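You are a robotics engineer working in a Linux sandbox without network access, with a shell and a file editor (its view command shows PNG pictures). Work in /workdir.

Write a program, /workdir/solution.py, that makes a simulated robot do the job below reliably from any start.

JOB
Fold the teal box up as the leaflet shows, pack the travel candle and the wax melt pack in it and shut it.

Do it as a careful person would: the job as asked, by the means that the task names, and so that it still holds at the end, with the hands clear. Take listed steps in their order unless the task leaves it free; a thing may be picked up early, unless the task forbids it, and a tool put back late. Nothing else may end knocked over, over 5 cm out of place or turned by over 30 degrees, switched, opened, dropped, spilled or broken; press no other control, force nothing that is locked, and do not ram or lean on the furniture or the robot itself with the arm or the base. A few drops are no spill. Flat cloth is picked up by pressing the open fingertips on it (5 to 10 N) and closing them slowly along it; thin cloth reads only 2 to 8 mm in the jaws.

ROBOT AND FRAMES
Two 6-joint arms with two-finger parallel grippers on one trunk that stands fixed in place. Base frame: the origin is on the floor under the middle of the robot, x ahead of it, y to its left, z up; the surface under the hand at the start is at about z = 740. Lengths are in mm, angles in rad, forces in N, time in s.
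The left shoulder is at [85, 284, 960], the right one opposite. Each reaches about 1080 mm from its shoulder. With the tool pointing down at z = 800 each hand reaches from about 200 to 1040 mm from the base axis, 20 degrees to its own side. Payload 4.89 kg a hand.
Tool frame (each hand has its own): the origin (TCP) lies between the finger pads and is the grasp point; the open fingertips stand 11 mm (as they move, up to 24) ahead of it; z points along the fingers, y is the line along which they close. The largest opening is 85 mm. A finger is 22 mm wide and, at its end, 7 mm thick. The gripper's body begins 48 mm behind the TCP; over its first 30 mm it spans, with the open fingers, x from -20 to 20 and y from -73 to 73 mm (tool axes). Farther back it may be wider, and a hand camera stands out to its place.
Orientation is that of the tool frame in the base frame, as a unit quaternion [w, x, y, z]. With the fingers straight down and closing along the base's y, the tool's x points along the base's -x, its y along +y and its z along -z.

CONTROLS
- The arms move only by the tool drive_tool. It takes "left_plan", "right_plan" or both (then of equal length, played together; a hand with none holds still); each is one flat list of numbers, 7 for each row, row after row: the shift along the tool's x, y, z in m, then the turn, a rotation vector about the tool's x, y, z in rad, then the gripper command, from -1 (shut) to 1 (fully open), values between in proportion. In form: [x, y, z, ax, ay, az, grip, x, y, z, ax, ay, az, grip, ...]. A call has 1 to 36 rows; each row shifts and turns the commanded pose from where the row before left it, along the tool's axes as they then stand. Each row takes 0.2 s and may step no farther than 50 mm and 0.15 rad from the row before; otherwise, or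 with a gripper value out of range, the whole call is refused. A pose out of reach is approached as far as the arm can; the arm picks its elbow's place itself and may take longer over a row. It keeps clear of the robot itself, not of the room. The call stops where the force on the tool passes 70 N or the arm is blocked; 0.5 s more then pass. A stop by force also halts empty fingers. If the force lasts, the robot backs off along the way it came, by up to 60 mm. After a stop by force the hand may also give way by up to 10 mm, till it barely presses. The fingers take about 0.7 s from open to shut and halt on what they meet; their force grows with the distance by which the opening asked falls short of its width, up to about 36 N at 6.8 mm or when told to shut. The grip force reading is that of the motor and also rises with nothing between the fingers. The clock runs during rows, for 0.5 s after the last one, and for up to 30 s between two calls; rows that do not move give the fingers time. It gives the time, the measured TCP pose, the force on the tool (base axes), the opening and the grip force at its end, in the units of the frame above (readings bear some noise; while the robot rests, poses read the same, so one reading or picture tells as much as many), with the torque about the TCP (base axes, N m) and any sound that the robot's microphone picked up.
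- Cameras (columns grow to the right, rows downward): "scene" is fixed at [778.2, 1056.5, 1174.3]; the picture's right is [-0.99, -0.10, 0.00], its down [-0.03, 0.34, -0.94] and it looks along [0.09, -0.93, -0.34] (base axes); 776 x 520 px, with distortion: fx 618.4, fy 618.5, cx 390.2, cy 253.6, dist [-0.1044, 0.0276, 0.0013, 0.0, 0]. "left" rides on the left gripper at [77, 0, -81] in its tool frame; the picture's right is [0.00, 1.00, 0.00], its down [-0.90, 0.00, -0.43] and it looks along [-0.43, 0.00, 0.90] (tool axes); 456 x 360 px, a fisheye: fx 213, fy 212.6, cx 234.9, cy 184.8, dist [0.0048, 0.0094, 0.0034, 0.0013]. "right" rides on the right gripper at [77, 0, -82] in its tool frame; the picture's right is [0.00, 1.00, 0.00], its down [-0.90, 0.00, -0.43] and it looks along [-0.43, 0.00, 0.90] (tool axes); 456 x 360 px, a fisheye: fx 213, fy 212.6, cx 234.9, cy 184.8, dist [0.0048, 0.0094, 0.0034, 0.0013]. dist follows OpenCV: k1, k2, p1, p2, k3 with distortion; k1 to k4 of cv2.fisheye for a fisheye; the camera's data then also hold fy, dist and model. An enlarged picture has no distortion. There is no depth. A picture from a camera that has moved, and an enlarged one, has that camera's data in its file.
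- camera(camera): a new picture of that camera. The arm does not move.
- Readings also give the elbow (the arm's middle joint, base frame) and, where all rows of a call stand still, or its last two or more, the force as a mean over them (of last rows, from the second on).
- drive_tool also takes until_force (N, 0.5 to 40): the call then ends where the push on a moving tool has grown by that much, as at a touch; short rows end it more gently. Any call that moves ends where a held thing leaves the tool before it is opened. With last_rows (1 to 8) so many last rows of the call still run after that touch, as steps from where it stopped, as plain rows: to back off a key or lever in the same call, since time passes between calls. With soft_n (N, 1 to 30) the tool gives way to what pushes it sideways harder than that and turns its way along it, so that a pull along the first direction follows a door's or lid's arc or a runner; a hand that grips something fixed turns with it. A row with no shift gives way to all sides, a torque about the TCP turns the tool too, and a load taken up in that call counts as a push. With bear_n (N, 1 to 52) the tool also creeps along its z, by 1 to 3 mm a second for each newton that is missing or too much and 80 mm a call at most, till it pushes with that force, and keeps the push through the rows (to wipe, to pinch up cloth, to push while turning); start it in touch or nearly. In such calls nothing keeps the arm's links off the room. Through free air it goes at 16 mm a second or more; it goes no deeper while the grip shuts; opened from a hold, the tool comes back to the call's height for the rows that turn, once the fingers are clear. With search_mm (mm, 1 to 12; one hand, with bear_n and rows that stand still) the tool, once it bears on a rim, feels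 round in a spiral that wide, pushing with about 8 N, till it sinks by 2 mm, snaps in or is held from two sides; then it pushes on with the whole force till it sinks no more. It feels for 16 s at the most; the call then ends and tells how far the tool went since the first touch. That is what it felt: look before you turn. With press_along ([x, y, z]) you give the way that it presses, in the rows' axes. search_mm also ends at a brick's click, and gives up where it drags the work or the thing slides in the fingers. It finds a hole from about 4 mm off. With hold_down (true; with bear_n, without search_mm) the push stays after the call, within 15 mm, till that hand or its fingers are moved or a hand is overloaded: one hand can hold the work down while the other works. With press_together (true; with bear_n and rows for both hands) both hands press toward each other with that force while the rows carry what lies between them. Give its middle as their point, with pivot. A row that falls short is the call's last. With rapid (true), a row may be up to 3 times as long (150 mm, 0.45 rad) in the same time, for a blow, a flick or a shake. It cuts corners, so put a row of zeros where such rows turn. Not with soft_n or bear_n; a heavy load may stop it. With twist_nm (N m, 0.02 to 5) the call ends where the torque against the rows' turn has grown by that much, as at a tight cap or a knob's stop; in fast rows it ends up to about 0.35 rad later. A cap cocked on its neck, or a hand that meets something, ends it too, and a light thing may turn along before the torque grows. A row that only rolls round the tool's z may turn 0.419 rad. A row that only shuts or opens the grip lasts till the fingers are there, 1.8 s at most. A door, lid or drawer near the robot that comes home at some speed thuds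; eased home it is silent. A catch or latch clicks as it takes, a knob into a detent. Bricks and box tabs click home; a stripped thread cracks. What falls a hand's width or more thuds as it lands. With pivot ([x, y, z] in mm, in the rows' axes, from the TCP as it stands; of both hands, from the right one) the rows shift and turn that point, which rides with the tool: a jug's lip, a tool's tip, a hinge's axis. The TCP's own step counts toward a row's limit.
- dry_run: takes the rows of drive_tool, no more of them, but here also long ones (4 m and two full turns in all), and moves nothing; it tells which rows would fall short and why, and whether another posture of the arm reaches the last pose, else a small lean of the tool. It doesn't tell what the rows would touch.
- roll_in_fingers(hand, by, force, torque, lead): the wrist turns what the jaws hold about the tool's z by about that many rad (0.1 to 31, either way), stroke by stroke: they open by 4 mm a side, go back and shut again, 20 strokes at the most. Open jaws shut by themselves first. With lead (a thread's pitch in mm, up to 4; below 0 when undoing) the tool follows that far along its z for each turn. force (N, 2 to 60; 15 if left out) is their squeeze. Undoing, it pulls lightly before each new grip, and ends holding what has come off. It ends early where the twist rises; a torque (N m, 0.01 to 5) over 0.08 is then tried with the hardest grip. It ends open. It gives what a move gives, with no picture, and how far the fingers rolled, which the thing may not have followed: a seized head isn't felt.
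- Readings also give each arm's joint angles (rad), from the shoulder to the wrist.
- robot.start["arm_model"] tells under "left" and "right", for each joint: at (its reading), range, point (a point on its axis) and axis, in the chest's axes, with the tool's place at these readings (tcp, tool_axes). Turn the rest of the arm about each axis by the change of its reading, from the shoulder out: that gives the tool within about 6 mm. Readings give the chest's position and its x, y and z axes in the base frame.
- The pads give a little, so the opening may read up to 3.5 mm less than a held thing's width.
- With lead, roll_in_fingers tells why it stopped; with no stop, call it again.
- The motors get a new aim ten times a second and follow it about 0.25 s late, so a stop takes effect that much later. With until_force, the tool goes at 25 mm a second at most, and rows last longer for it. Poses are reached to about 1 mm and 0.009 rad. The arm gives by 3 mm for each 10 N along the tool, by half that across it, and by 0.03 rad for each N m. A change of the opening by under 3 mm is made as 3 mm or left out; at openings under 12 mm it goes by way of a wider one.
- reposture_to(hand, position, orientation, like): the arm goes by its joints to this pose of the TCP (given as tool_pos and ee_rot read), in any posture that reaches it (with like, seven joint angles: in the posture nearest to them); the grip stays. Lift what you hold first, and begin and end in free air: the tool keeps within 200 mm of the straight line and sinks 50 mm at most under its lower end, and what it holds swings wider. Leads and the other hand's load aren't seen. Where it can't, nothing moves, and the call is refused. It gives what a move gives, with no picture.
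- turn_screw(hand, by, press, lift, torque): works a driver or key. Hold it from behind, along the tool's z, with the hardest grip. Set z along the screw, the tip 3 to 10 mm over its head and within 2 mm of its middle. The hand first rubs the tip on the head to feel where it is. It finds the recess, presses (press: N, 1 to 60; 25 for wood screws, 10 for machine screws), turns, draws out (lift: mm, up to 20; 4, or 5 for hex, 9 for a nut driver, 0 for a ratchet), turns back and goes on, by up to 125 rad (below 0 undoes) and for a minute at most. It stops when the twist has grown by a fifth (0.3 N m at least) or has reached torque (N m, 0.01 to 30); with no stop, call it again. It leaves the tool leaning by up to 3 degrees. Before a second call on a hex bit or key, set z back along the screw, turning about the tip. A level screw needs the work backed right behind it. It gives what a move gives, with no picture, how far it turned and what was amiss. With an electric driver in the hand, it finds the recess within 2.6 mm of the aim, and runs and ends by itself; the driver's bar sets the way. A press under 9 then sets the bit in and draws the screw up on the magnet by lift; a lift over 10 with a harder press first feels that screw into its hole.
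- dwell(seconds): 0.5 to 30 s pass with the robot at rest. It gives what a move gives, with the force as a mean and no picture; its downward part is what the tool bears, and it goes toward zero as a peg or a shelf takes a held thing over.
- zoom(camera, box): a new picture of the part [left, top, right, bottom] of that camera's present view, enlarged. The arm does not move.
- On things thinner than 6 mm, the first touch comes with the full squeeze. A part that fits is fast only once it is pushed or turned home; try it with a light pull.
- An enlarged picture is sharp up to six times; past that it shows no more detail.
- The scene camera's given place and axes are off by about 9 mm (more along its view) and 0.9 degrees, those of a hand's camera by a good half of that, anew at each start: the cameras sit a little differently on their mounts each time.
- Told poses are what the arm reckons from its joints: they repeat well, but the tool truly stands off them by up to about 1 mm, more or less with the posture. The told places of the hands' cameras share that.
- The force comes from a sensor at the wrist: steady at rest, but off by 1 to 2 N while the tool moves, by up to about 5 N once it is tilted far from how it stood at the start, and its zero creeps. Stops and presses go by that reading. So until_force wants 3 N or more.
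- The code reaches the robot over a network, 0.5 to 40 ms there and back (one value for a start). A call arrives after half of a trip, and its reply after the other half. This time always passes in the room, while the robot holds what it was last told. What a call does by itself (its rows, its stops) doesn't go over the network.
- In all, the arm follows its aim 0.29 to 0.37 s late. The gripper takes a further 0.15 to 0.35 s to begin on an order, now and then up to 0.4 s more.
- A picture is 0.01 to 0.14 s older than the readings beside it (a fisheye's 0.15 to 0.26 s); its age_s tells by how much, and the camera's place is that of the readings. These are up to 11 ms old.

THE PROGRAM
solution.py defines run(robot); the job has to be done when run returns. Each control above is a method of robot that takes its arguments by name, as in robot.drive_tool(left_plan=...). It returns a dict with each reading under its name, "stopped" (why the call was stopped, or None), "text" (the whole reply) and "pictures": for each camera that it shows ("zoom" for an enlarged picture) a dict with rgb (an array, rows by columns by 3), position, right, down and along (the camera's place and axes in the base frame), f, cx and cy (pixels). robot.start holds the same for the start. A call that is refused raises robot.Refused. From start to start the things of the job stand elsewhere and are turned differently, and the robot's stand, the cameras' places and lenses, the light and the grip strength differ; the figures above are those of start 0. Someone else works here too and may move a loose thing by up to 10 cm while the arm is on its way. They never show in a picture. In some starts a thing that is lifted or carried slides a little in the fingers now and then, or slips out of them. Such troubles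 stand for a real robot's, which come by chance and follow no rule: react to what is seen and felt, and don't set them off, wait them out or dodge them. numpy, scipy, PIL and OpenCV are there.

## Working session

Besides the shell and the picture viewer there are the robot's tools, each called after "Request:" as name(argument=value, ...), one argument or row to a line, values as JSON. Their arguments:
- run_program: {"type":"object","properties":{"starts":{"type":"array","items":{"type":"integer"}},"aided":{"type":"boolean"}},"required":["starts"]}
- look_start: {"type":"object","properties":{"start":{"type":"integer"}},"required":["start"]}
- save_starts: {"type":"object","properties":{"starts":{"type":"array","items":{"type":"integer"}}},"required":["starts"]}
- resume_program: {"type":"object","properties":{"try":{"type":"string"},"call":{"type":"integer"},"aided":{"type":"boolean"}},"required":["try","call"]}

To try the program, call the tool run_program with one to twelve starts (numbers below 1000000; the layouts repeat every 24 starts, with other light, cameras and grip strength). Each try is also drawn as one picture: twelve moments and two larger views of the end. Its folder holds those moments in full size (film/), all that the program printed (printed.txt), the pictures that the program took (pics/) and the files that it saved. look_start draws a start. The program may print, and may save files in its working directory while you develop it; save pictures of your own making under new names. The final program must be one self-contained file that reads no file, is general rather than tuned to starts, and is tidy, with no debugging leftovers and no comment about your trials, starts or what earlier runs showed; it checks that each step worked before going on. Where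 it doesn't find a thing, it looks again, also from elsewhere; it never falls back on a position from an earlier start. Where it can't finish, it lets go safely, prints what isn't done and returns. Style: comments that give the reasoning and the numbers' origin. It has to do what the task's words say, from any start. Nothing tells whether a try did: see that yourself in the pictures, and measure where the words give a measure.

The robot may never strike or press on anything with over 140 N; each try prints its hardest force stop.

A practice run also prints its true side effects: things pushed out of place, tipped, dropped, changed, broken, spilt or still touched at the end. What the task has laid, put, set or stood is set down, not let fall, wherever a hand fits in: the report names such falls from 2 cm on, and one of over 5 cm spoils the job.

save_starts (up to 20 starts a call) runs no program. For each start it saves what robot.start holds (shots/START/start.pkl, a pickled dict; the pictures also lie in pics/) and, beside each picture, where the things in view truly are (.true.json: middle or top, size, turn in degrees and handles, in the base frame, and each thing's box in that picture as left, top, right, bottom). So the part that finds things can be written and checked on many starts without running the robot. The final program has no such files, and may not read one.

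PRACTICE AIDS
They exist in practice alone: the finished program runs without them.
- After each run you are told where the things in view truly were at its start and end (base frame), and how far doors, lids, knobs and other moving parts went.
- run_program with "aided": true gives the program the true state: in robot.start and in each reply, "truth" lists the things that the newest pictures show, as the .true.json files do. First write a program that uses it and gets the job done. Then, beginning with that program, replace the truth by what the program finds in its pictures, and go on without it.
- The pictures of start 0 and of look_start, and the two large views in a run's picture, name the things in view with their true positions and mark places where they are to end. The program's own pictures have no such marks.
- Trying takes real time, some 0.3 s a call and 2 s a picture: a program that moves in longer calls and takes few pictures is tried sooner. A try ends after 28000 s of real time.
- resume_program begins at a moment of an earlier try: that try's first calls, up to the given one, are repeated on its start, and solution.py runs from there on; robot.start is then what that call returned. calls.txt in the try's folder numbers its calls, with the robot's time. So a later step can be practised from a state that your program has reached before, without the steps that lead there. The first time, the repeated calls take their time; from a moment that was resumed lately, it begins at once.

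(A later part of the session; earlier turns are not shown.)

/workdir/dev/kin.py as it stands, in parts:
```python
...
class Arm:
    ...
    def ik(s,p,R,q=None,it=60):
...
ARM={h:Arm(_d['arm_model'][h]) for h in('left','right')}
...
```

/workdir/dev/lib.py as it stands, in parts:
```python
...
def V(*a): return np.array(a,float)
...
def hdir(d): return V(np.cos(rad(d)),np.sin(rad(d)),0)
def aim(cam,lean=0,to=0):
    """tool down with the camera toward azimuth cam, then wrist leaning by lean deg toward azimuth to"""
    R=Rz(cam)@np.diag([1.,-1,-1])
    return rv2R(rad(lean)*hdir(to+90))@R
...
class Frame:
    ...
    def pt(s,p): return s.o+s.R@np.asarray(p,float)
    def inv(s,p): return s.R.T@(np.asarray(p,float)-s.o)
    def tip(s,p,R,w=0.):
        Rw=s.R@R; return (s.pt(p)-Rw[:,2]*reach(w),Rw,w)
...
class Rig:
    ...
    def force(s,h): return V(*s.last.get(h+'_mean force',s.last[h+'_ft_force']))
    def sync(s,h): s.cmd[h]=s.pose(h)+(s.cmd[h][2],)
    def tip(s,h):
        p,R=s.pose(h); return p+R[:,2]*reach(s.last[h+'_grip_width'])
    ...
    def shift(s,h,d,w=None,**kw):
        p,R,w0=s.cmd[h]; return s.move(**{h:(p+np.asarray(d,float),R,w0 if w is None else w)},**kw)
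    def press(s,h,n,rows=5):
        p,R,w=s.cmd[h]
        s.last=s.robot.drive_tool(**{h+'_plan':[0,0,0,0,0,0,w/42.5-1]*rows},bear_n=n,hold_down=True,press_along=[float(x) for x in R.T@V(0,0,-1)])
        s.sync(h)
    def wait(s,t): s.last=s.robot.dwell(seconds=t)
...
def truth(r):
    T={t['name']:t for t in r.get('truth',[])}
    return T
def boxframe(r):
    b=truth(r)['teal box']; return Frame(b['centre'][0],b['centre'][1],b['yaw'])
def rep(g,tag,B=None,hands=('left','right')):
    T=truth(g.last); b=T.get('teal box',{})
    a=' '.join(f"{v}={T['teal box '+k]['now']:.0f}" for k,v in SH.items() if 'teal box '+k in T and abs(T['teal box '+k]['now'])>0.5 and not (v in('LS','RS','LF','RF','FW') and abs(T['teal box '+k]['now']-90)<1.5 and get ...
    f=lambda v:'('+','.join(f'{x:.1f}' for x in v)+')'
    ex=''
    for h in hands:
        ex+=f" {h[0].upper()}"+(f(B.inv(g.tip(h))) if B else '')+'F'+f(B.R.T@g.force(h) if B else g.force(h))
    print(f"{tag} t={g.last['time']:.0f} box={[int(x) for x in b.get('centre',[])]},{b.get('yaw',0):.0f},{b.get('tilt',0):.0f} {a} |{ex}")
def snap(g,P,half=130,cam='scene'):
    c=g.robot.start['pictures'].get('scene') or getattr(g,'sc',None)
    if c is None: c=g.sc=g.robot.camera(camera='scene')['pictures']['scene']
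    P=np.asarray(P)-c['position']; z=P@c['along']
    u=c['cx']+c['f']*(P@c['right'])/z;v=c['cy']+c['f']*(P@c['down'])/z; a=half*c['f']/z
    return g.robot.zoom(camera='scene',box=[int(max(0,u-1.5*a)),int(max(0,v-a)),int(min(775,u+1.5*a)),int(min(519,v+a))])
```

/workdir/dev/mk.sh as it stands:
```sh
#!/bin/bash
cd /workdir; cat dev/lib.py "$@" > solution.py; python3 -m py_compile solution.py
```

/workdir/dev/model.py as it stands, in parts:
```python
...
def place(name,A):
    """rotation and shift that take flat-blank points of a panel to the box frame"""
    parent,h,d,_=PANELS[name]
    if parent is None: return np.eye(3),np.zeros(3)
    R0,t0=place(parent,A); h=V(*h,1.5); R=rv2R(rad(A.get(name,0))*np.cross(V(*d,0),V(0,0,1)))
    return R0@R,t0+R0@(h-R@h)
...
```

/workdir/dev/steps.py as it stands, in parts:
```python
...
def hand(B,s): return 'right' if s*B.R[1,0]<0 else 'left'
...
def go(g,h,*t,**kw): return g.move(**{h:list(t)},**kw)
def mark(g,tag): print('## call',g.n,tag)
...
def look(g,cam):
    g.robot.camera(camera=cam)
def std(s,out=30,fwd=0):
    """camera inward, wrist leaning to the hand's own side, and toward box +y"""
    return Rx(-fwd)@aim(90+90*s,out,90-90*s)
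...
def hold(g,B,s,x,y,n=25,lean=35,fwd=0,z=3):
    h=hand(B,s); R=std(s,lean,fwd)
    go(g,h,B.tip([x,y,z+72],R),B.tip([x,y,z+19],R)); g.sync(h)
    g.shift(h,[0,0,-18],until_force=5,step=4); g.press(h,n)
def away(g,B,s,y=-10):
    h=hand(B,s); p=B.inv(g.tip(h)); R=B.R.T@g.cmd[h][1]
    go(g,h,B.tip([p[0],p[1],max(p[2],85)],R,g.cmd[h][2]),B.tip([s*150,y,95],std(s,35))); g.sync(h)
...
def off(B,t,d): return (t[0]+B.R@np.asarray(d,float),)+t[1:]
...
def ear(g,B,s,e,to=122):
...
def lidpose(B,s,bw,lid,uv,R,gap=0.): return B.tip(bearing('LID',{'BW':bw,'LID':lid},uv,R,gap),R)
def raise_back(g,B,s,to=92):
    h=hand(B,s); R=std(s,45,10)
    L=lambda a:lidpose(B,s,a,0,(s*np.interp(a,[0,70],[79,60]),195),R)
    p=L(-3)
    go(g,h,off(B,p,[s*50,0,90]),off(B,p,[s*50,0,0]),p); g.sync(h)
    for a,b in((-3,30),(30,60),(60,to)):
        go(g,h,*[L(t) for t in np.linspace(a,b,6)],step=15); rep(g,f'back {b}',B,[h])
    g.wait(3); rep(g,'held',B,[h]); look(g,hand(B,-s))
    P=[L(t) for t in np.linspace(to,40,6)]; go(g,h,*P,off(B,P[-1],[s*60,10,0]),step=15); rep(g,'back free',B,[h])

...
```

Request:
resume_program(
  try="035_start2",
  call=66,
  aided=true,
)

```text
start 2: the program ran to its end; ended at 199 s after 19 calls; force stops 0; side effects: gift post is still touched; picture: runs/038_start2/film.png
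truly, at the start (base frame, mm): teal box middle [777.0, -17.0, 741.0], turned -107.0 degrees; travel candle middle [902.0, 254.0, 754.0], turned -113.0 degrees; teal box inside top [779.0, -17.0, 743.0], turned -107.0 degrees; wax melt pack middle [869.0, -218.0, 751.0], turned 143.0 degrees; teal box right front ear middle [665.0, -89.0, 741.0], turned to -0.0 degrees (shut 90.0, open 0.0); teal box right side middle [747.0, -115.0, 741.0], turned to 0.0 degrees (shut 90.0, open 0.0); teal box right back ear middle [828.0, -139.0, 741.0], turned to 0.0 degrees (shut 90.0, open 0.0); teal box front wall middle [696.0, 8.0, 741.0], turned to -0.0 degrees (shut 90.0, open 0.0); teal box left front ear middle [724.0, 106.0, 741.0], turned to -0.0 degrees (shut 90.0, open 0.0); teal box wall top middle [673.0, 15.0, 741.0], turned to -0.0 degrees (shut 90.0, open 0.0); teal box inner wall middle [651.0, 22.0, 741.0], turned to 0.0 degrees (shut 90.0, open 0.0); teal box right lid wing middle [910.0, -154.0, 741.0], turned to 0.0 degrees (shut 90.0, open 0.0); teal box back wall middle [858.0, -42.0, 741.0], turned to -0.0 degrees (shut 90.0, open 0.0); teal box left side middle [807.0, 81.0, 741.0], turned to 0.0 degrees (shut 90.0, open 0.0); teal box lid middle [934.0, -65.0, 741.0], turned to -0.0 degrees (shut 90.0, open 0.0)
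truly, at the end (base frame, mm): teal box middle [586.0, 1.0, 741.0], turned -93.0 degrees; travel candle middle [902.0, 254.0, 754.0], turned -113.0 degrees; teal box inside top [588.0, 1.0, 743.0], turned -93.0 degrees; wax melt pack middle [869.0, -218.0, 751.0], turned 143.0 degrees; teal box wall top middle [525.0, 4.0, 783.0], turned to 81.0 degrees (shut 90.0, open 0.0); teal box back wall middle [671.0, -3.0, 741.0], turned to 0.0 degrees (shut 90.0, open 0.0); teal box left side middle [590.0, 82.0, 762.0], turned to 90.6 degrees (shut 90.0, open 0.0); teal box inner wall middle [529.0, 4.0, 763.0], turned to 97.9 degrees (shut 90.0, open 0.0); teal box front wall middle [522.0, 4.0, 762.0], turned to 89.3 degrees (shut 90.0, open 0.0); teal box right front ear middle [523.0, -52.0, 762.0], turned to 89.5 degrees (shut 90.0, open 0.0); teal box left front ear middle [528.0, 59.0, 762.0], turned to 89.5 degrees (shut 90.0, open 0.0); teal box left back ear middle [672.0, 89.0, 762.0], turned to -26.9 degrees (shut 90.0, open 0.0); teal box right side middle [583.0, -80.0, 762.0], turned to 90.7 degrees (shut 90.0, open 0.0); teal box right back ear middle [661.0, -98.0, 762.0], turned to -36.8 degrees (shut 90.0, open 0.0); teal box lid middle [751.0, -7.0, 742.0], turned to -0.0 degrees (shut 90.0, open 0.0); teal box left lid wing middle [757.0, 85.0, 742.0], turned to 0.0 degrees (shut 90.0, open 0.0)
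truly, parts that move: teal box right front ear turns from 90 (shut) to 0 (open) degrees: -0 at the start, -0 to 93.1 on the way, 89.5 at the end; teal box right side turns from 90 (shut) to 0 (open) degrees: 0 at the start, 0 to 90.7 on the way, 90.7 at the end; teal box right back ear turns from 90 (shut) to 0 (open) degrees: 0 at the start, -36.8 to 0 on the way, -36.8 at the end; teal box front wall turns from 90 (shut) to 0 (open) degrees: -0 at the start, -0 to 90.8 on the way, 89.3 at the end; teal box left front ear turns from 90 (shut) to 0 (open) degrees: -0 at the start, -0 to 93.6 on the way, 89.5 at the end; teal box wall top turns from 90 (shut) to 0 (open) degrees: -0 at the start, -0 to 98.6 on the way, 81 at the end; teal box inner wall turns from 90 (shut) to 0 (open) degrees: 0 at the start, 0 to 108.2 on the way, 97.9 at the end; teal box right lid wing turns from 90 (shut) to 0 (open) degrees: 0 at the start, 0 to 0 on the way, 0 at the end
w 28.4 1.9 [] t=168 box=[585, 2, 741],-93,0 LS=91 RS=91 LF=90 RF=90 LB=-27 RB=-37 FW=88 WT=97 IW=60 | L(-5.7,13.7,7.3)F(-2.9,-4.7,39.8) R(14.3,-56.4,7.4)F(-0.9,3.7,0.1)
y -59 w 10.0 20.1 [] t=171 box=[586, 1, 741],-93,0 LS=91 RS=91 LF=90 RF=90 LB=-27 RB=-37 FW=90 WT=72 IW=108 | L(-5.7,13.9,7.4)F(-2.8,-4.9,40.4) R(14.4,-60.9,8.5)F(1.6,-2.8,1.4)
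y -61 w 9.6 20.0 [] t=175 box=[586, 1, 741],-93,0 LS=91 RS=91 LF=90 RF=90 LB=-27 RB=-37 FW=90 WT=72 IW=108 | L(-5.6,14.2,7.4)F(-2.5,-5.3,41.9) R(14.8,-60.6,8.6)F(1.3,-1.7,-3.4)
y -62 w 9.6 19.7 [] t=178 box=[586, 1, 741],-93,0 LS=91 RS=91 LF=90 RF=90 LB=-27 RB=-37 FW=90 WT=72 IW=108 | L(-5.5,14.3,7.4)F(-2.2,-5.5,42.4) R(14.9,-60.5,8.7)F(0.1,3.5,-12.1)
open [] t=181 box=[586, 1, 741],-93,0 LS=91 RS=91 LF=90 RF=90 LB=-27 RB=-37 FW=90 WT=76 IW=102 | R(14.2,-59.0,9.0)F(-0.2,0.3,-0.4)
free t=182 box=[586, 1, 741],-93,0 LS=91 RS=91 LF=90 RF=90 LB=-27 RB=-37 FW=90 WT=77 IW=102 | R(14.6,-59.5,69.6)F(-1.0,0.5,-0.6)
touch [] t=186 box=[586, 1, 741],-93,0 LS=91 RS=91 LF=90 RF=90 LB=-27 RB=-37 FW=89 WT=81 IW=98 | R(14.0,-55.4,46.2)F(-0.6,0.9,1.6)
seat [] t=187 box=[586, 1, 741],-93,0 LS=91 RS=91 LF=90 RF=90 LB=-27 RB=-37 FW=89 WT=81 IW=98 | R(13.8,-55.2,45.6)F(-0.4,2.3,4.0)
seat [] t=189 box=[586, 1, 741],-93,0 LS=91 RS=91 LF=90 RF=90 LB=-27 RB=-37 FW=89 WT=81 IW=98 | R(13.5,-54.7,45.1)F(-0.1,1.6,7.1)
seat [] t=191 box=[586, 1, 741],-93,0 LS=91 RS=91 LF=90 RF=90 LB=-27 RB=-37 FW=89 WT=81 IW=98 | R(13.5,-54.5,44.7)F(0.4,0.5,11.7)
time: 191.1
left_tool_pos: [610.0, 16.3, 766.2]
left_ee_rot: [0.335, 0.707, -0.623, 0.001]
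left_ft_force: [-3.3, 1.2, 40.9]
left_mean force: [-3.56, 1.29, 41.06]
left_still pressing with: 42
left_ft_torque: [-0.06, 0.47, -0.07]
left_grip_width: 0.0
left_finger_force: 16.4
left_joint angles: [0.229, 0.826, 0.0, 1.466, 1.923, 0.979, 1.812]
left_elbow: [362.9, 342.9, 1248.0]
right_tool_pos: [530.0, -16.8, 808.4]
right_ee_rot: [-0.059, 0.709, 0.699, 0.065]
right_ft_force: [0.7, -0.5, 11.4]
right_mean force: [0.49, -0.38, 11.66]
right_ft_torque: [-0.13, 0.06, 0.0]
right_grip_width: 0.0
right_finger_force: 15.9
right_joint angles: [0.428, 0.525, 0.0, 1.88, 2.485, 1.414, 2.019]
right_elbow: [251.0, -324.9, 1328.2]
right joints allow a turn about the tool's z of: [1.047, -5.061]
chest position: [-1.0, -0.1, 960.3]
chest axes: [[1.0, 0.0, 0.0011], [0.0, 1.0, 0.0], [-0.0011, 0.0, 1.0]]
seated t=199 box=[586, 1, 741],-93,0 LS=91 RS=91 LF=90 RF=90 LB=-27 RB=-37 FW=89 WT=81 IW=98 | R(14.2,-55.8,79.1)F(-0.7,0.4,-1.0)
```

```bash
cd /workdir; d=$(ls -dt runs/* | head -1); head -9 $d/printed.txt | cut -c1-260
```

```text
up t=157 box=[585, 2, 741],-93,0 LS=83 RS=86 LF=89 RF=89 LB=-27 RB=-37 FW=87 WT=4 IW=3 | R(14.5,-94.8,75.0)F(-1.3,-1.5,1.5)
roll t=161 box=[585, 2, 741],-93,0 LS=91 RS=91 LF=94 RF=93 LB=-27 RB=-37 FW=91 WT=98 IW=29 | R(14.9,-55.3,25.3)F(-0.1,2.4,6.7)
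y -55.5 w 49.6 2.7 [] t=163 box=[585, 2, 741],-93,0 LS=91 RS=91 LF=92 RF=91 LB=-27 RB=-37 FW=91 WT=99 IW=43 | L(-5.9,13.7,7.3)F(-3.5,-4.8,39.6) R(14.2,-52.3,16.2)F(-1.5,2.8,6.6)
y -59.5 w 46.8 1.7 [] t=166 box=[585, 2, 741],-93,0 LS=91 RS=91 LF=90 RF=90 LB=-27 RB=-37 FW=88 WT=96 IW=49 | L(-5.9,13.8,7.3)F(-3.1,-4.8,39.8) R(13.6,-57.3,6.7)F(-0.3,2.6,2.4)
y -58 w 28.4 1.9 [] t=168 box=[585, 2, 741],-93,0 LS=91 RS=91 LF=90 RF=90 LB=-27 RB=-37 FW=88 WT=97 IW=60 | L(-5.7,13.7,7.3)F(-2.9,-4.7,39.8) R(14.3,-56.4,7.4)F(-0.9,3.7,0.1)
y -59 w 10.0 20.1 [] t=171 box=[586, 1, 741],-93,0 LS=91 RS=91 LF=90 RF=90 LB=-27 RB=-37 FW=90 WT=72 IW=108 | L(-5.7,13.9,7.4)F(-2.8,-4.9,40.4) R(14.4,-60.9,8.5)F(1.6,-2.8,1.4)
y -61 w 9.6 20.0 [] t=175 box=[586, 1, 741],-93,0 LS=91 RS=91 LF=90 RF=90 LB=-27 RB=-37 FW=90 WT=72 IW=108 | L(-5.6,14.2,7.4)F(-2.5,-5.3,41.9) R(14.8,-60.6,8.6)F(1.3,-1.7,-3.4)
y -62 w 9.6 19.7 [] t=178 box=[586, 1, 741],-93,0 LS=91 RS=91 LF=90 RF=90 LB=-27 RB=-37 FW=90 WT=72 IW=108 | L(-5.5,14.3,7.4)F(-2.2,-5.5,42.4) R(14.9,-60.5,8.7)F(0.1,3.5,-12.1)
open [] t=181 box=[586, 1, 741],-93,0 LS=91 RS=91 LF=90 RF=90 LB=-27 RB=-37 FW=90 WT=76 IW=102 | R(14.2,-59.0,9.0)F(-0.2,0.3,-0.4)
```

```bash
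cd /workdir
python3 - <<'E'
import json,glob,numpy as np
seen={}
for n in (2,15,19):
  for f in glob.glob(f'shots/{n}/pics/*.true.json'):
    T={t['name']:t for t in json.load(open(f))['things']}
    for k,t in T.items():
        if k not in seen: seen[k]=1; print({a:b for a,b in t.items() if a not in('box',)})
E
grep -il "click" runs/*/printed.txt
```

```text
{'name': 'teal box', 'centre': [777.0, -17.0, 741.0], 'size': [163.0, 128.0, 3.0], 'yaw': -107.0, 'tilt': 0, 'foot_top_z': [740.0, 743.0]}
{'name': 'travel candle', 'centre': [902.0, 254.0, 754.0], 'size': [53.0, 53.0, 28.0], 'yaw': -113.0, 'tilt': 0, 'foot_top_z': [740.0, 768.0]}
{'name': 'teal box inside', 'top': [779.0, -17.0, 743.0], 'size': [136.0, 91.0], 'yaw': -107.0}
{'name': 'wax melt pack', 'centre': [869.0, -218.0, 751.0], 'size': [42.0, 80.0, 22.0], 'yaw': 143.0, 'tilt': 0, 'foot_top_z': [740.0, 762.0]}
{'name': 'teal box right front ear', 'centre': [665.0, -89.0, 741.0], 'handles': [[647.0, -79.0, 741.0]], 'moves': 'turns', 'axis': [0.29, 0.96, 0.0], 'pivot': [689.0, -97.0, 741.0], 'now': -0.0, 'shut_open': [90.0, 0.0]}
{'name': 'teal box right side', 'centre': [747.0, -115.0, 741.0], 'moves': 'turns', 'axis': [-0.96, 0.29, 0.0], 'pivot': [753.0, -95.0, 741.0], 'now': 0.0, 'shut_open': [90.0, 0.0]}
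{'name': 'teal box right back ear', 'centre': [828.0, -139.0, 741.0], 'handles': [[845.0, -140.0, 741.0]], 'moves': 'turns', 'axis': [-0.29, -0.96, 0.0], 'pivot': [805.0, -133.0, 741.0], 'now': 0.0, 'shut_open': [90.0, 0.0]}
{'name': 'teal box front wall', 'centre': [696.0, 8.0, 741.0], 'moves': 'turns', 'axis': [0.29, 0.96, 0.0], 'pivot': [716.0, 2.0, 741.0], 'now': -0.0, 'shut_open': [90.0, 0.0]}
{'name': 'teal box left front ear', 'centre': [724.0, 106.0, 741.0], 'handles': [[703.0, 104.0, 741.0]], 'moves': 'turns', 'axis': [0.29, 0.96, 0.0], 'pivot': [749.0, 99.0, 741.0], 'now': -0.0, 'shut_open': [90.0, 0.0]}
{'name': 'teal box wall top', 'centre': [673.0, 15.0, 741.0], 'moves': 'turns', 'axis': [0.29, 0.96, 0.0], 'pivot': [677.0, 14.0, 741.0], 'now': -0.0, 'shut_open': [90.0, 0.0]}
{'name': 'teal box inner wall', 'centre': [651.0, 22.0, 741.0], 'handles': [[639.0, 25.0, 741.0]], 'moves': 'turns', 'axis': [0.29, 0.96, 0.0], 'pivot': [670.0, 16.0, 741.0], 'now': 0.0, 'shut_open': [90.0, 0.0]}
{'name': 'teal box right lid wing', 'centre': [910.0, -154.0, 741.0], 'handles': [[916.0, -166.0, 741.0]], 'moves': 'turns', 'axis': [-0.96, 0.29, 0.0], 'pivot': [912.0, -139.0, 741.0], 'now': 0.0, 'shut_open': [90.0, 0.0]}
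{'name': 'teal box back wall', 'centre': [858.0, -42.0, 741.0], 'moves': 'turns', 'axis': [-0.29, -0.96, 0.0], 'pivot': [838.0, -36.0, 741.0], 'now': -0.0, 'shut_open': [90.0, 0.0]}
{'name': 'teal box left side', 'centre': [807.0, 81.0, 741.0], 'moves': 'turns', 'axis': [0.96, -0.29, 0.0], 'pivot': [801.0, 61.0, 741.0], 'now': 0.0, 'shut_open': [90.0, 0.0]}
{'name': 'teal box lid', 'centre': [934.0, -65.0, 741.0], 'moves': 'turns', 'axis': [-0.29, -0.96, 0.0], 'pivot': [878.0, -48.0, 741.0], 'now': -0.0, 'shut_open': [90.0, 0.0]}
{'name': 'teal box left back ear', 'centre': [842.0, -54.0, 741.0], 'handles': [[857.0, -66.0, 741.0]], 'moves': 'turns', 'axis': [-0.26, -0.97, 0.0], 'pivot': [820.0, -47.0, 741.0], 'now': 0.0, 'shut_open': [90.0, 0.0]}
```

```bash
cd /workdir; grep -n "##\|turned\|free" runs/029_start15/printed.txt | cut -c1-200; tail -12 runs/029_start15/solution.py; sed -n 80,92p runs/029_start15/calls.txt
```

```text
2:turned t=198 box=[683, 1, 742],90,0 LS=90 RS=90 RF=90 LB=-37 RB=-36 FW=90 WT=78 IW=103 | L(1.8,-61.2,17.8)F(0.6,0.1,-0.4)
3:## call 12 turned
6:ear free t=231 box=[684, 1, 741],90,0 LS=90 RS=90 LB=-37 RB=73 FW=89 WT=78 IW=101 | L(60.4,93.5,69.5)F(-0.4,0.5,-1.7)
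9:ear free t=258 box=[684, 0, 741],90,0 LS=90 RS=90 LB=72 RB=73 FW=89 WT=78 IW=100 | R(-60.2,92.8,69.8)F(1.0,0.3,1.4)
10:## call 32 ears
12:wing free t=285 box=[685, 1, 742],90,0 LS=90 RS=90 RF=90 LB=72 RB=73 WT=78 IW=100 LW=93 | R(-102.4,185.5,60.5)F(1.9,-1.1,4.6)
14:wing free t=312 box=[685, 0, 742],90,0 LS=90 RS=90 LF=90 LB=72 RB=73 WT=78 IW=100 LW=93 RW=89 | L(102.3,185.8,59.8)F(-0.6,0.2,-3.2)
19:flap free t=333 box=[685, 10, 742],97,0 LS=90 RS=90 LF=90 LB=72 RB=73 WT=78 IW=100 LW=93 RW=89 FL=100 | L(43.8,250.8,59.2)F(-0.6,0.3,-2.3)
20:## call 60 wings
def run(robot):
    g=Rig(robot); B=boxframe(g.last)
    away(g,B,1); g.shift('right',[0,-150,0]); away(g,B,-1)
    turn(g,B,Frame(533+150,0,-270)); look(g,'left'); look(g,'scene'); B=boxframe(g.last); mark(g,'turned')
    for s in(1,-1):
        away(g,B,s,60); hold(g,B,-s,-s*10,10,15); ear(g,B,s,1,135); away(g,B,s,60); away(g,B,-s,60); B=boxframe(g.last)
    mark(g,'ears')
    for s in(-1,1):
        hold(g,B,-s,-s*10,135); look(g,hand(B,-s)); wing(g,B,s); away(g,B,s,180)
        if s==1: flap(g,B,s); look(g,hand(B,-s)); away(g,B,s,180)
        away(g,B,-s,140); B=boxframe(g.last)
    mark(g,'wings')
80 178.1 s camera
81 180.9 s drive_tool
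82 182.6 s drive_tool
83 185.1 s drive_tool
84 187.6 s drive_tool
85 189.1 s drive_tool
86 197.0 s drive_tool
87 197.9 s drive_tool
88 199.8 s drive_tool
89 201.3 s drive_tool
90 207.2 s drive_tool
91 207.2 s camera
92 207.3 s camera
```

```bash
cd /workdir; cat > dev/e15.py <<'E'
def run(robot):
    g=Rig(robot); g.quiet=1; B=boxframe(g.last); h='right'; R=std(-1,10); k0=set()
    def keys():
        new=set(g.last)-k0; k0.update(new)
        if len(new)<8 and new: print('KEYS',{k:g.last[k] for k in new})
    go(g,h,B.tip([0,-58,90],R,0),B.tip([0,-58,53],R,0),hold=3); g.sync(h); keys()
    g.shift(h,[0,0,-12],until_force=5,step=3); keys(); rep(g,'touch',B,[h])
    for n in (15,30,48): g.press(h,n,10); keys(); rep(g,f'seat {n}',B,[h])
    g.shift(h,[0,0,60]); g.wait(3); rep(g,'seated',B,[h]); g.quiet=2; B=boxframe(g.last)
    for s in(1,-1):
        away(g,B,s,60); hold(g,B,-s,-s*25,0,15); ear(g,B,s,1,160); away(g,B,s,60); away(g,B,-s,60); B=boxframe(g.last)
    mark(g,'ears')
    away(g,B,1,195); hold(g,B,-1,-10,10,25,15,-25)
    s=1; h=hand(B,s); R=std(s,45,10)
    L=lambda a:lidpose(B,s,a,0,(s*np.interp(a,[0,70],[79,60]),195),R)
    p=L(-3)
    go(g,h,off(B,p,[s*50,0,90]),off(B,p,[s*50,0,0]),p); g.sync(h)
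    go(g,h,*[L(t) for t in np.linspace(-3,95,14)],step=15); rep(g,'back up',B,[h])
    P=[L(t) for t in np.linspace(95,20,8)]; go(g,h,*P,off(B,P[-1],[s*70,10,0]),step=20); rep(g,'back free',B,[h])
    R=std(1,35); T=lambda a,gap=0:B.tip(place('LID',{'BW':a})[1]+place('LID',{'BW':a})[0]@V(10,135,3+gap),R)
    go(g,h,B.tip([170,150,150],R),B.tip([10,135,150],R),B.tip([10,135,90],R)); rep(g,'over',B,[h])
    go(g,h,B.tip([10,135,20],R),step=10); rep(g,'down',B,[h]); g.sync(h)
    g.shift(h,[0,0,-18],until_force=5,step=4); g.press(h,25); rep(g,'flat',B,[h]); g.wait(5)
    g.shift(h,[0,0,15]); g.wait(1); rep(g,'test',B,[h]); g.shift(h,[0,0,-18],until_force=5,step=4); g.press(h,25);
    away(g,B,-1,140); rep(g,'base free',B,[h]); look(g,'right'); look(g,'scene'); mark(g,'flat')
E
dev/mk.sh dev/model.py dev/steps.py dev/e15.py
```

```text
(no output)
```

Request:
resume_program(
  try="029_start15",
  call=92,
  aided=true,
)

```text
start 15: the program ran to its end; ended at 324 s after 46 calls; force stops 0; side effects: gift post lid is still touched; picture: runs/039_start15/film.png
truly, at the start (base frame, mm): teal box middle [735.0, -130.0, 741.0], turned -105.0 degrees; travel candle middle [817.0, 123.0, 754.0], turned 78.0 degrees; teal box inside top [737.0, -131.0, 743.0], turned -105.0 degrees; wax melt pack middle [739.0, -315.0, 751.0], turned -130.0 degrees; teal box right side middle [709.0, -229.0, 741.0], turned to 0.0 degrees (shut 90.0, open 0.0); teal box right front ear middle [625.0, -207.0, 741.0], turned to -0.0 degrees (shut 90.0, open 0.0); teal box right back ear middle [790.0, -250.0, 741.0], turned to 0.0 degrees (shut 90.0, open 0.0); teal box front wall middle [653.0, -109.0, 741.0], turned to -0.0 degrees (shut 90.0, open 0.0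); teal box wall top middle [630.0, -103.0, 741.0], turned to -0.0 degrees (shut 90.0, open 0.0); teal box right lid wing middle [873.0, -262.0, 741.0], turned to 0.0 degrees (shut 90.0, open 0.0); teal box inner wall middle [607.0, -97.0, 741.0], turned to 0.0 degrees (shut 90.0, open 0.0); teal box back wall middle [817.0, -152.0, 741.0], turned to -0.0 degrees (shut 90.0, open 0.0); teal box lid middle [894.0, -173.0, 741.0], turned to -0.0 degrees (shut 90.0, open 0.0); teal box left front ear middle [678.0, -10.0, 741.0], turned to -0.0 degrees (shut 90.0, open 0.0); teal box left side middle [761.0, -32.0, 741.0], turned to 0.0 degrees (shut 90.0, open 0.0); teal box left back ear middle [842.0, -54.0, 741.0], turned to 0.0 degrees (shut 90.0, open 0.0)
truly, at the end (base frame, mm): teal box middle [686.0, -2.0, 746.0], turned 95.0 degrees; travel candle middle [817.0, 123.0, 754.0], turned 78.0 degrees; teal box inside top [684.0, -2.0, 748.0], turned 95.0 degrees; wax melt pack middle [739.0, -315.0, 751.0], turned -130.0 degrees; teal box lid middle [523.0, -17.0, 741.0], turned to 0.0 degrees (shut 90.0, open 0.0); teal box back wall middle [602.0, -10.0, 741.0], turned to 4.3 degrees (shut 90.0, open 0.0); teal box right lid wing middle [512.0, 74.0, 742.0], turned to 0.5 degrees (shut 90.0, open 0.0); teal box right back ear middle [619.0, 50.0, 762.0], turned to 88.7 degrees (shut 90.0, open 0.0); teal box left back ear middle [629.0, -66.0, 762.0], turned to 88.5 degrees (shut 90.0, open 0.0); teal box left lid wing middle [529.0, -109.0, 742.0], turned to 0.2 degrees (shut 90.0, open 0.0); teal box lid flap middle [448.0, -24.0, 741.0], turned to -0.0 degrees (shut 90.0, open 0.0); teal box right side middle [677.0, 79.0, 767.0], turned to 90.4 degrees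 (shut 90.0, open 0.0); teal box left side middle [692.0, -83.0, 767.0], turned to 90.4 degrees (shut 90.0, open 0.0); teal box inner wall middle [742.0, 3.0, 771.0], turned to 84.7 degrees (shut 90.0, open 0.0); teal box right front ear middle [740.0, 59.0, 771.0], turned to 89.5 degrees (shut 90.0, open 0.0); teal box wall top middle [744.0, 3.0, 792.0], turned to 94.2 degrees (shut 90.0, open 0.0)
truly, parts that move: teal box right side turns from 90 (shut) to 0 (open) degrees: 0 at the start, 0 to 90.4 on the way, 90.4 at the end; teal box right front ear turns from 90 (shut) to 0 (open) degrees: -0 at the start, -0 to 89.5 on the way, 89.5 at the end; teal box right back ear turns from 90 (shut) to 0 (open) degrees: 0 at the start, -36.1 to 155.4 on the way, 88.7 at the end; teal box front wall turns from 90 (shut) to 0 (open) degrees: -0 at the start, -0 to 89.7 on the way, 89.3 at the end; teal box wall top turns from 90 (shut) to 0 (open) degrees: -0 at the start, -0 to 95.7 on the way, 94.2 at the end; teal box right lid wing turns from 90 (shut) to 0 (open) degrees: 0 at the start, 0 to 1.7 on the way, 0.5 at the end; teal box inner wall turns from 90 (shut) to 0 (open) degrees: 0 at the start, 0 to 102.9 on the way, 84.7 at the end; teal box back wall turns from 90 (shut) to 0 (open) degrees: -0 at the start, -0.8 to 90.6 on the way, 4.3 at the end
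KEYS {'stopped in row 4 (right hand)': "the force on the tool changed by as much as was asked; the commanded pose now lies on the row's line, as far along as the tool got", 'heard': 'click, click'}
touch t=213 box=[684, 1, 742],90,0 LB=-37 RB=-36 WT=81 IW=98 | R(-0.5,-58.0,46.0)F(0.3,0.2,2.6)
KEYS {'right_still pressing with': 15}
seat 15 t=216 box=[684, 1, 742],90,1 LB=-37 RB=-36 WT=82 IW=97 | R(-0.4,-58.5,45.5)F(-0.8,2.8,13.5)
seat 30 t=219 box=[685, 1, 744],90,3 LB=-37 RB=-36 WT=95 IW=84 BW=-1 | R(-0.3,-60.5,44.0)F(-0.7,3.4,27.8)
seat 48 t=221 box=[685, 1, 745],90,3 LB=-37 RB=-36 WT=96 IW=83 BW=-1 | R(-0.0,-61.6,43.6)F(-2.1,4.8,45.7)
seated t=226 box=[685, 1, 742],90,0 LB=-37 RB=-36 WT=95 IW=84 | R(-0.2,-59.1,77.8)F(0.8,0.5,1.1)
ear 160 t=240 box=[686, 1, 741],90,0 LB=-37 RB=155 | L(52.3,32.3,19.8)F(-0.4,1.2,-0.9)
held t=244 box=[686, 1, 741],90,0 LB=-37 RB=155 | L(52.2,32.3,19.8)F(-0.6,1.0,-0.8)
ear free t=248 box=[686, 1, 741],90,0 LB=-37 RB=89 | L(60.0,93.0,70.0)F(-0.2,0.1,-1.7)
ear 160 t=269 box=[686, 1, 741],90,0 LB=155 RB=89 | R(-52.2,32.0,20.4)F(0.8,-0.1,0.8)
held t=272 box=[686, 1, 741],90,0 LB=155 RB=89 | R(-52.2,32.2,20.4)F(0.8,-0.1,0.4)
ear free t=276 box=[686, 1, 741],90,0 LB=89 RB=89 | R(-60.0,93.5,70.3)F(1.1,-0.7,2.3)
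## call 27 ears
back up t=297 box=[686, -2, 741],96,0 LB=90 RB=90 BW=91 LID=10 RW=2 | L(59.2,66.6,133.0)F(-0.8,1.8,-2.3)
back free t=302 box=[686, -2, 741],95,0 LB=89 RB=89 BW=41 LID=1 | L(143.1,203.7,21.6)F(-0.6,0.8,-2.7)
over t=305 box=[686, -2, 741],95,0 LB=89 RB=89 BW=41 LID=1 | L(10.0,133.2,89.4)F(-0.4,0.4,-1.6)
down t=307 box=[686, -2, 741],95,0 LB=89 RB=89 BW=9 LID=-2 | L(10.1,133.0,19.8)F(-0.4,0.6,-1.5)
flat t=310 box=[686, -2, 741],95,0 LB=89 RB=89 | L(10.0,133.1,8.8)F(1.3,6.4,19.3)
test t=318 box=[686, -2, 741],95,0 LB=89 RB=89 BW=3 | L(9.5,132.8,12.5)F(-0.2,0.5,-2.0)
base free t=324 box=[686, -2, 746],95,4 LB=88 RB=89 BW=4 | L(9.7,132.9,8.6)F(1.2,8.6,26.0)
## call 46 flat
```

```bash
cd /workdir; d=$(ls -dt runs/* | head -1); head -14 $d/printed.txt | cut -c1-200
```

```text
KEYS {'stopped in row 4 (right hand)': "the force on the tool changed by as much as was asked; the commanded pose now lies on the row's line, as far along as the tool got", 'heard': 'click, click'}
touch t=213 box=[684, 1, 742],90,0 LB=-37 RB=-36 WT=81 IW=98 | R(-0.5,-58.0,46.0)F(0.3,0.2,2.6)
KEYS {'right_still pressing with': 15}
seat 15 t=216 box=[684, 1, 742],90,1 LB=-37 RB=-36 WT=82 IW=97 | R(-0.4,-58.5,45.5)F(-0.8,2.8,13.5)
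seat 30 t=219 box=[685, 1, 744],90,3 LB=-37 RB=-36 WT=95 IW=84 BW=-1 | R(-0.3,-60.5,44.0)F(-0.7,3.4,27.8)
seat 48 t=221 box=[685, 1, 745],90,3 LB=-37 RB=-36 WT=96 IW=83 BW=-1 | R(-0.0,-61.6,43.6)F(-2.1,4.8,45.7)
seated t=226 box=[685, 1, 742],90,0 LB=-37 RB=-36 WT=95 IW=84 | R(-0.2,-59.1,77.8)F(0.8,0.5,1.1)
ear 160 t=240 box=[686, 1, 741],90,0 LB=-37 RB=155 | L(52.3,32.3,19.8)F(-0.4,1.2,-0.9)
held t=244 box=[686, 1, 741],90,0 LB=-37 RB=155 | L(52.2,32.3,19.8)F(-0.6,1.0,-0.8)
ear free t=248 box=[686, 1, 741],90,0 LB=-37 RB=89 | L(60.0,93.0,70.0)F(-0.2,0.1,-1.7)
ear 160 t=269 box=[686, 1, 741],90,0 LB=155 RB=89 | R(-52.2,32.0,20.4)F(0.8,-0.1,0.8)
held t=272 box=[686, 1, 741],90,0 LB=155 RB=89 | R(-52.2,32.2,20.4)F(0.8,-0.1,0.4)
ear free t=276 box=[686, 1, 741],90,0 LB=89 RB=89 | R(-60.0,93.5,70.3)F(1.1,-0.7,2.3)
## call 27 ears
```

```bash
cd /workdir
cat > dev/e15.py <<'E'
def run(robot):
    g=Rig(robot); g.quiet=1; B=boxframe(g.last); h='right'; R=std(-1,10)
    def hd(): return g.last.get('heard','')
    go(g,h,B.tip([0,-57,90],R,0),B.tip([0,-57,50],R,0),hold=3); g.sync(h)
    for i in range(22):
        g.shift(h,[0,0,-.8],hold=2); T=truth(g.last)
        print(i,hd(),T['teal box wall top']['now'],T['teal box inner wall']['now'],T['teal box front wall']['now'],T['teal box']['centre'][2],T['teal box']['tilt'],B.inv(g.tip(h)).round(1),g.force(h)[2].round(1))
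    g.shift(h,[0,0,60]); print(hd()); g.wait(10); rep(g,'seated'+hd(),B,[h]); snap(g,B.pt([0,-40,20]),70)
E
dev/mk.sh dev/model.py dev/steps.py dev/e15.py
```

```text
(no output)
```

Request:
resume_program(
  try="029_start15",
  call=92,
  aided=true,
)

```text
start 15: the program ran to its end; ended at 253 s after 26 calls; force stops 0; side effects: none; picture: runs/040_start15/film.png
truly, at the start (base frame, mm): teal box middle [735.0, -130.0, 741.0], turned -105.0 degrees; travel candle middle [817.0, 123.0, 754.0], turned 78.0 degrees; teal box inside top [737.0, -131.0, 743.0], turned -105.0 degrees; wax melt pack middle [739.0, -315.0, 751.0], turned -130.0 degrees; teal box right side middle [709.0, -229.0, 741.0], turned to 0.0 degrees (shut 90.0, open 0.0); teal box right front ear middle [625.0, -207.0, 741.0], turned to -0.0 degrees (shut 90.0, open 0.0); teal box right back ear middle [790.0, -250.0, 741.0], turned to 0.0 degrees (shut 90.0, open 0.0); teal box front wall middle [653.0, -109.0, 741.0], turned to -0.0 degrees (shut 90.0, open 0.0); teal box wall top middle [630.0, -103.0, 741.0], turned to -0.0 degrees (shut 90.0, open 0.0); teal box right lid wing middle [873.0, -262.0, 741.0], turned to 0.0 degrees (shut 90.0, open 0.0); teal box inner wall middle [607.0, -97.0, 741.0], turned to 0.0 degrees (shut 90.0, open 0.0); teal box back wall middle [817.0, -152.0, 741.0], turned to -0.0 degrees (shut 90.0, open 0.0); teal box lid middle [894.0, -173.0, 741.0], turned to -0.0 degrees (shut 90.0, open 0.0); teal box left front ear middle [678.0, -10.0, 741.0], turned to -0.0 degrees (shut 90.0, open 0.0); teal box left side middle [761.0, -32.0, 741.0], turned to 0.0 degrees (shut 90.0, open 0.0); teal box left back ear middle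 [842.0, -54.0, 741.0], turned to 0.0 degrees (shut 90.0, open 0.0)
truly, at the end (base frame, mm): teal box middle [686.0, 1.0, 742.0], turned 91.0 degrees; travel candle middle [817.0, 123.0, 754.0], turned 78.0 degrees; teal box inside top [684.0, 1.0, 743.0], turned 91.0 degrees; wax melt pack middle [739.0, -315.0, 751.0], turned -130.0 degrees; teal box wall top middle [747.0, 2.0, 782.0], turned to 91.7 degrees (shut 90.0, open 0.0); teal box inner wall middle [743.0, 2.0, 762.0], turned to 87.4 degrees (shut 90.0, open 0.0); teal box front wall middle [750.0, 2.0, 762.0], turned to 89.3 degrees (shut 90.0, open 0.0); teal box right front ear middle [746.0, 57.0, 762.0], turned to 89.5 degrees (shut 90.0, open 0.0); teal box right back ear middle [605.0, 95.0, 762.0], turned to -36.1 degrees (shut 90.0, open 0.0); teal box left side middle [686.0, -80.0, 762.0], turned to 90.4 degrees (shut 90.0, open 0.0); teal box right side middle [685.0, 82.0, 762.0], turned to 90.4 degrees (shut 90.0, open 0.0); teal box back wall middle [601.0, 0.0, 742.0], turned to -0.2 degrees (shut 90.0, open 0.0); teal box right lid wing middle [518.0, 92.0, 742.0], turned to 0.1 degrees (shut 90.0, open 0.0); teal box left back ear middle [607.0, -95.0, 762.0], turned to -37.2 degrees (shut 90.0, open 0.0); teal box lid middle [521.0, 0.0, 742.0], turned to 0.1 degrees (shut 90.0, open 0.0); teal box left lid wing middle [520.0, -93.0, 742.0], turned to 0.2 degrees (shut 90.0, open 0.0)
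truly, parts that move: teal box right side turns from 90 (shut) to 0 (open) degrees: 0 at the start, 0 to 90.4 on the way, 90.4 at the end; teal box right front ear turns from 90 (shut) to 0 (open) degrees: -0 at the start, -0 to 89.5 on the way, 89.5 at the end; teal box right back ear turns from 90 (shut) to 0 (open) degrees: 0 at the start, -36.1 to 0 on the way, -36.1 at the end; teal box front wall turns from 90 (shut) to 0 (open) degrees: -0 at the start, -0 to 89.4 on the way, 89.3 at the end; teal box wall top turns from 90 (shut) to 0 (open) degrees: -0 at the start, -0 to 91.7 on the way, 91.7 at the end; teal box right lid wing turns from 90 (shut) to 0 (open) degrees: 0 at the start, 0 to 0.1 on the way, 0.1 at the end; teal box inner wall turns from 90 (shut) to 0 (open) degrees: 0 at the start, 0 to 100.8 on the way, 87.4 at the end; teal box back wall turns from 90 (shut) to 0 (open) degrees: -0 at the start, -0.2 to -0 on the way, -0.2 at the end
0  78.0 100.8 89.4 742.0 0 [ -0.7 -57.   49.4] 0.5
1  78.0 100.8 89.4 742.0 0 [ -0.6 -56.8  48.4] 0.4
2  78.0 100.8 89.4 742.0 0 [ -0.6 -56.8  48.4] 0.5
3  78.0 100.8 89.4 742.0 0 [ -0.7 -56.8  47.4] 1.9
4  78.1 100.7 89.4 742.0 0 [ -0.7 -56.9  46.3] 1.4
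5  78.6 100.2 89.4 742.0 0 [ -0.7 -56.8  46. ] 3.0
6  79.6 99.3 89.4 742.0 0 [ -0.8 -56.6  45.8] 3.7
7 click, click 80.7 98.2 89.3 742.0 0 [ -0.5 -56.5  45.7] 5.3
8  80.7 98.2 89.3 743.0 1 [ -0.3 -57.   45.3] 5.8
9  80.7 98.2 89.3 742.0 1 [ -0.3 -56.8  45. ] 7.3
10  80.7 98.2 89.3 742.0 1 [ -0.2 -56.8  44.8] 8.9
11  80.7 98.2 89.3 742.0 1 [ -0.2 -57.   44.9] 9.4
12  80.7 98.2 89.4 743.0 1 [ -0.1 -57.2  44.8] 11.0
13  80.7 98.2 89.4 743.0 1 [ -0.1 -57.4  44.6] 12.9
14  80.7 98.2 89.4 743.0 1 [ -0.1 -57.3  44.6] 13.1
15  80.8 98.1 89.4 743.0 2 [  0.  -57.9  44.5] 15.0
16  81.5 97.4 89.4 742.0 1 [  0.1 -57.3  44.2] 16.3
17  82.4 96.6 89.4 743.0 1 [  0.1 -57.9  44.2] 16.7
18  84.6 94.4 89.3 742.0 1 [ -0.1 -57.6  43.8] 17.9
19  87.2 91.8 89.3 742.0 0 [  0.1 -57.4  43.4] 19.5
20  89.0 90.0 89.3 743.0 1 [  0.  -58.4  43.3] 20.2
21  91.6 87.5 89.3 743.0 1 [  0.2 -58.1  42.8] 21.6

seated t=253 box=[686, 1, 742],91,0 LB=-37 RB=-36 WT=92 IW=87 | R(0.3,-57.0,92.3)F(-0.1,0.5,0.8)
```

```bash
cd /workdir
cat > dev/far.py <<'E'
import sys,json,glob; sys.path.insert(0,'/workdir/dev')
from kin import *
W=Frame(0,0,0)
for n in range(24):
    T={}
    for f in glob.glob(f'shots/{n}/pics/*.true.json'):
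        for t in json.load(open(f))['things']: T[t['name']]=t
    o=f'{n:2d} box {T["teal box"]["centre"][:2]} {T["teal box"]["yaw"]:5.0f}'
    for k in('travel candle','wax melt pack'):
        c=T[k]['centre']; best=None
        for lean in (0,10,20,30,35,40,45,50):
            for h,s in sorted((('left',1),('right',-1)),key=lambda a:-a[1]*c[1]):
                r=np.degrees(np.arctan2(s*350-c[1],70-c[0]))%360
                if k[0]=='t': azs=[(0,r)]
                else:
                    a=(T[k]['yaw']+90-r+90)%180-90; azs=[(m,r+a-np.sign(a)*min(m,abs(a))) for m in(0,15,30,40)]
                for m,az in azs:
                    p=V(c[0],c[1],6)-12*hdir(r); t=W.tip(p,aim(az,lean,az),65)
                    if ARM[h].ik(t[0],t[1],it=100)[1]: best=(h,lean,m,round(az-r)); break
                if best: break
            if best: break
        o+=f' | {k[:3]} {c[:2]} {best}'
    print(o)
E
python3 dev/far.py
```

```text
 0 box [783.0, 195.0]    68 | tra [912.0, 409.0] ('left', 0, 0, 0) | wax [905.0, -80.0] ('right', 0, 0, 14)
 1 box [758.0, 51.0]    20 | tra [919.0, 281.0] ('left', 0, 0, 0) | wax [1036.0, 7.0] ('left', 45, 30, -10)
 2 box [777.0, -17.0]  -107 | tra [902.0, 254.0] ('left', 0, 0, 0) | wax [869.0, -218.0] ('right', 0, 0, 44)
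 3 box [671.0, -78.0]   -24 | tra [882.0, -6.0] ('right', 10, 0, 0) | wax [886.0, -116.0] ('right', 0, 0, -35)
 4 box [694.0, 57.0]   -86 | tra [719.0, 297.0] ('left', 0, 0, 0) | wax [886.0, -186.0] ('right', 0, 0, 51)
 5 box [770.0, -168.0]  -126 | tra [630.0, 52.0] ('left', 0, 0, 0) | wax [755.0, -412.0] ('right', 0, 0, -32)
 6 box [726.0, -68.0]   153 | tra [995.0, -157.0] ('right', 20, 0, 0) | wax [963.0, -33.0] ('right', 20, 40, 35)
 7 box [726.0, -53.0]    32 | tra [911.0, 210.0] ('left', 0, 0, 0) | wax [1033.0, -80.0] ('right', 35, 0, -17)
 8 box [676.0, 20.0]  -153 | tra [1004.0, 14.0] ('left', 30, 0, 0) | wax [667.0, -294.0] ('right', 0, 0, 1)
 9 box [666.0, -178.0]   139 | tra [949.0, -58.0] ('right', 20, 0, 0) | wax [957.0, -256.0] ('right', 0, 0, -66)
10 box [768.0, 116.0]   144 | tra [713.0, 342.0] ('left', 0, 0, 0) | wax [955.0, 26.0] ('left', 20, 30, 23)
11 box [792.0, -145.0]   -81 | tra [691.0, 135.0] ('left', 0, 0, 0) | wax [919.0, -314.0] ('right', 0, 0, 7)
12 box [734.0, -19.0]   -18 | tra [760.0, 417.0] ('left', 0, 0, 0) | wax [990.0, -10.0] ('right', 30, 15, 21)
13 box [777.0, 95.0]    22 | tra [1005.0, 93.0] ('left', 30, 0, 0) | wax [1002.0, -79.0] ('right', 30, 0, -18)
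14 box [817.0, 89.0]   131 | tra [933.0, 242.0] ('left', 0, 0, 0) | wax [829.0, -325.0] ('right', 0, 0, -4)
15 box [735.0, -130.0]  -105 | tra [817.0, 123.0] ('left', 0, 0, 0) | wax [739.0, -315.0] ('right', 0, 0, -43)
16 box [830.0, 32.0]    60 | tra [926.0, 209.0] ('left', 0, 0, 0) | wax [785.0, -204.0] ('right', 0, 0, -90)
17 box [759.0, 154.0]  -127 | tra [942.0, 380.0] ('left', 0, 0, 0) | wax [945.0, -148.0] ('right', 10, 0, -2)
18 box [713.0, 0.0]  -154 | tra [932.0, 168.0] ('left', 0, 0, 0) | wax [967.0, 31.0] ('left', 20, 0, 6)
19 box [720.0, -17.0]   -99 | tra [789.0, 356.0] ('left', 0, 0, 0) | wax [746.0, -217.0] ('right', 0, 0, -60)
20 box [776.0, -45.0]   -12 | tra [940.0, -46.0] ('right', 10, 0, 0) | wax [950.0, -335.0] ('right', 0, 0, 47)
21 box [719.0, -193.0]   -81 | tra [808.0, 87.0] ('left', 0, 0, 0) | wax [910.0, -343.0] ('right', 0, 0, -76)
22 box [750.0, -100.0]   -49 | tra [614.0, 104.0] ('left', 0, 0, 0) | wax [712.0, -354.0] ('right', 0, 0, 8)
23 box [716.0, -115.0]   -83 | tra [922.0, 155.0] ('left', 0, 0, 0) | wax [853.0, -262.0] ('right', 0, 0, 65)
```

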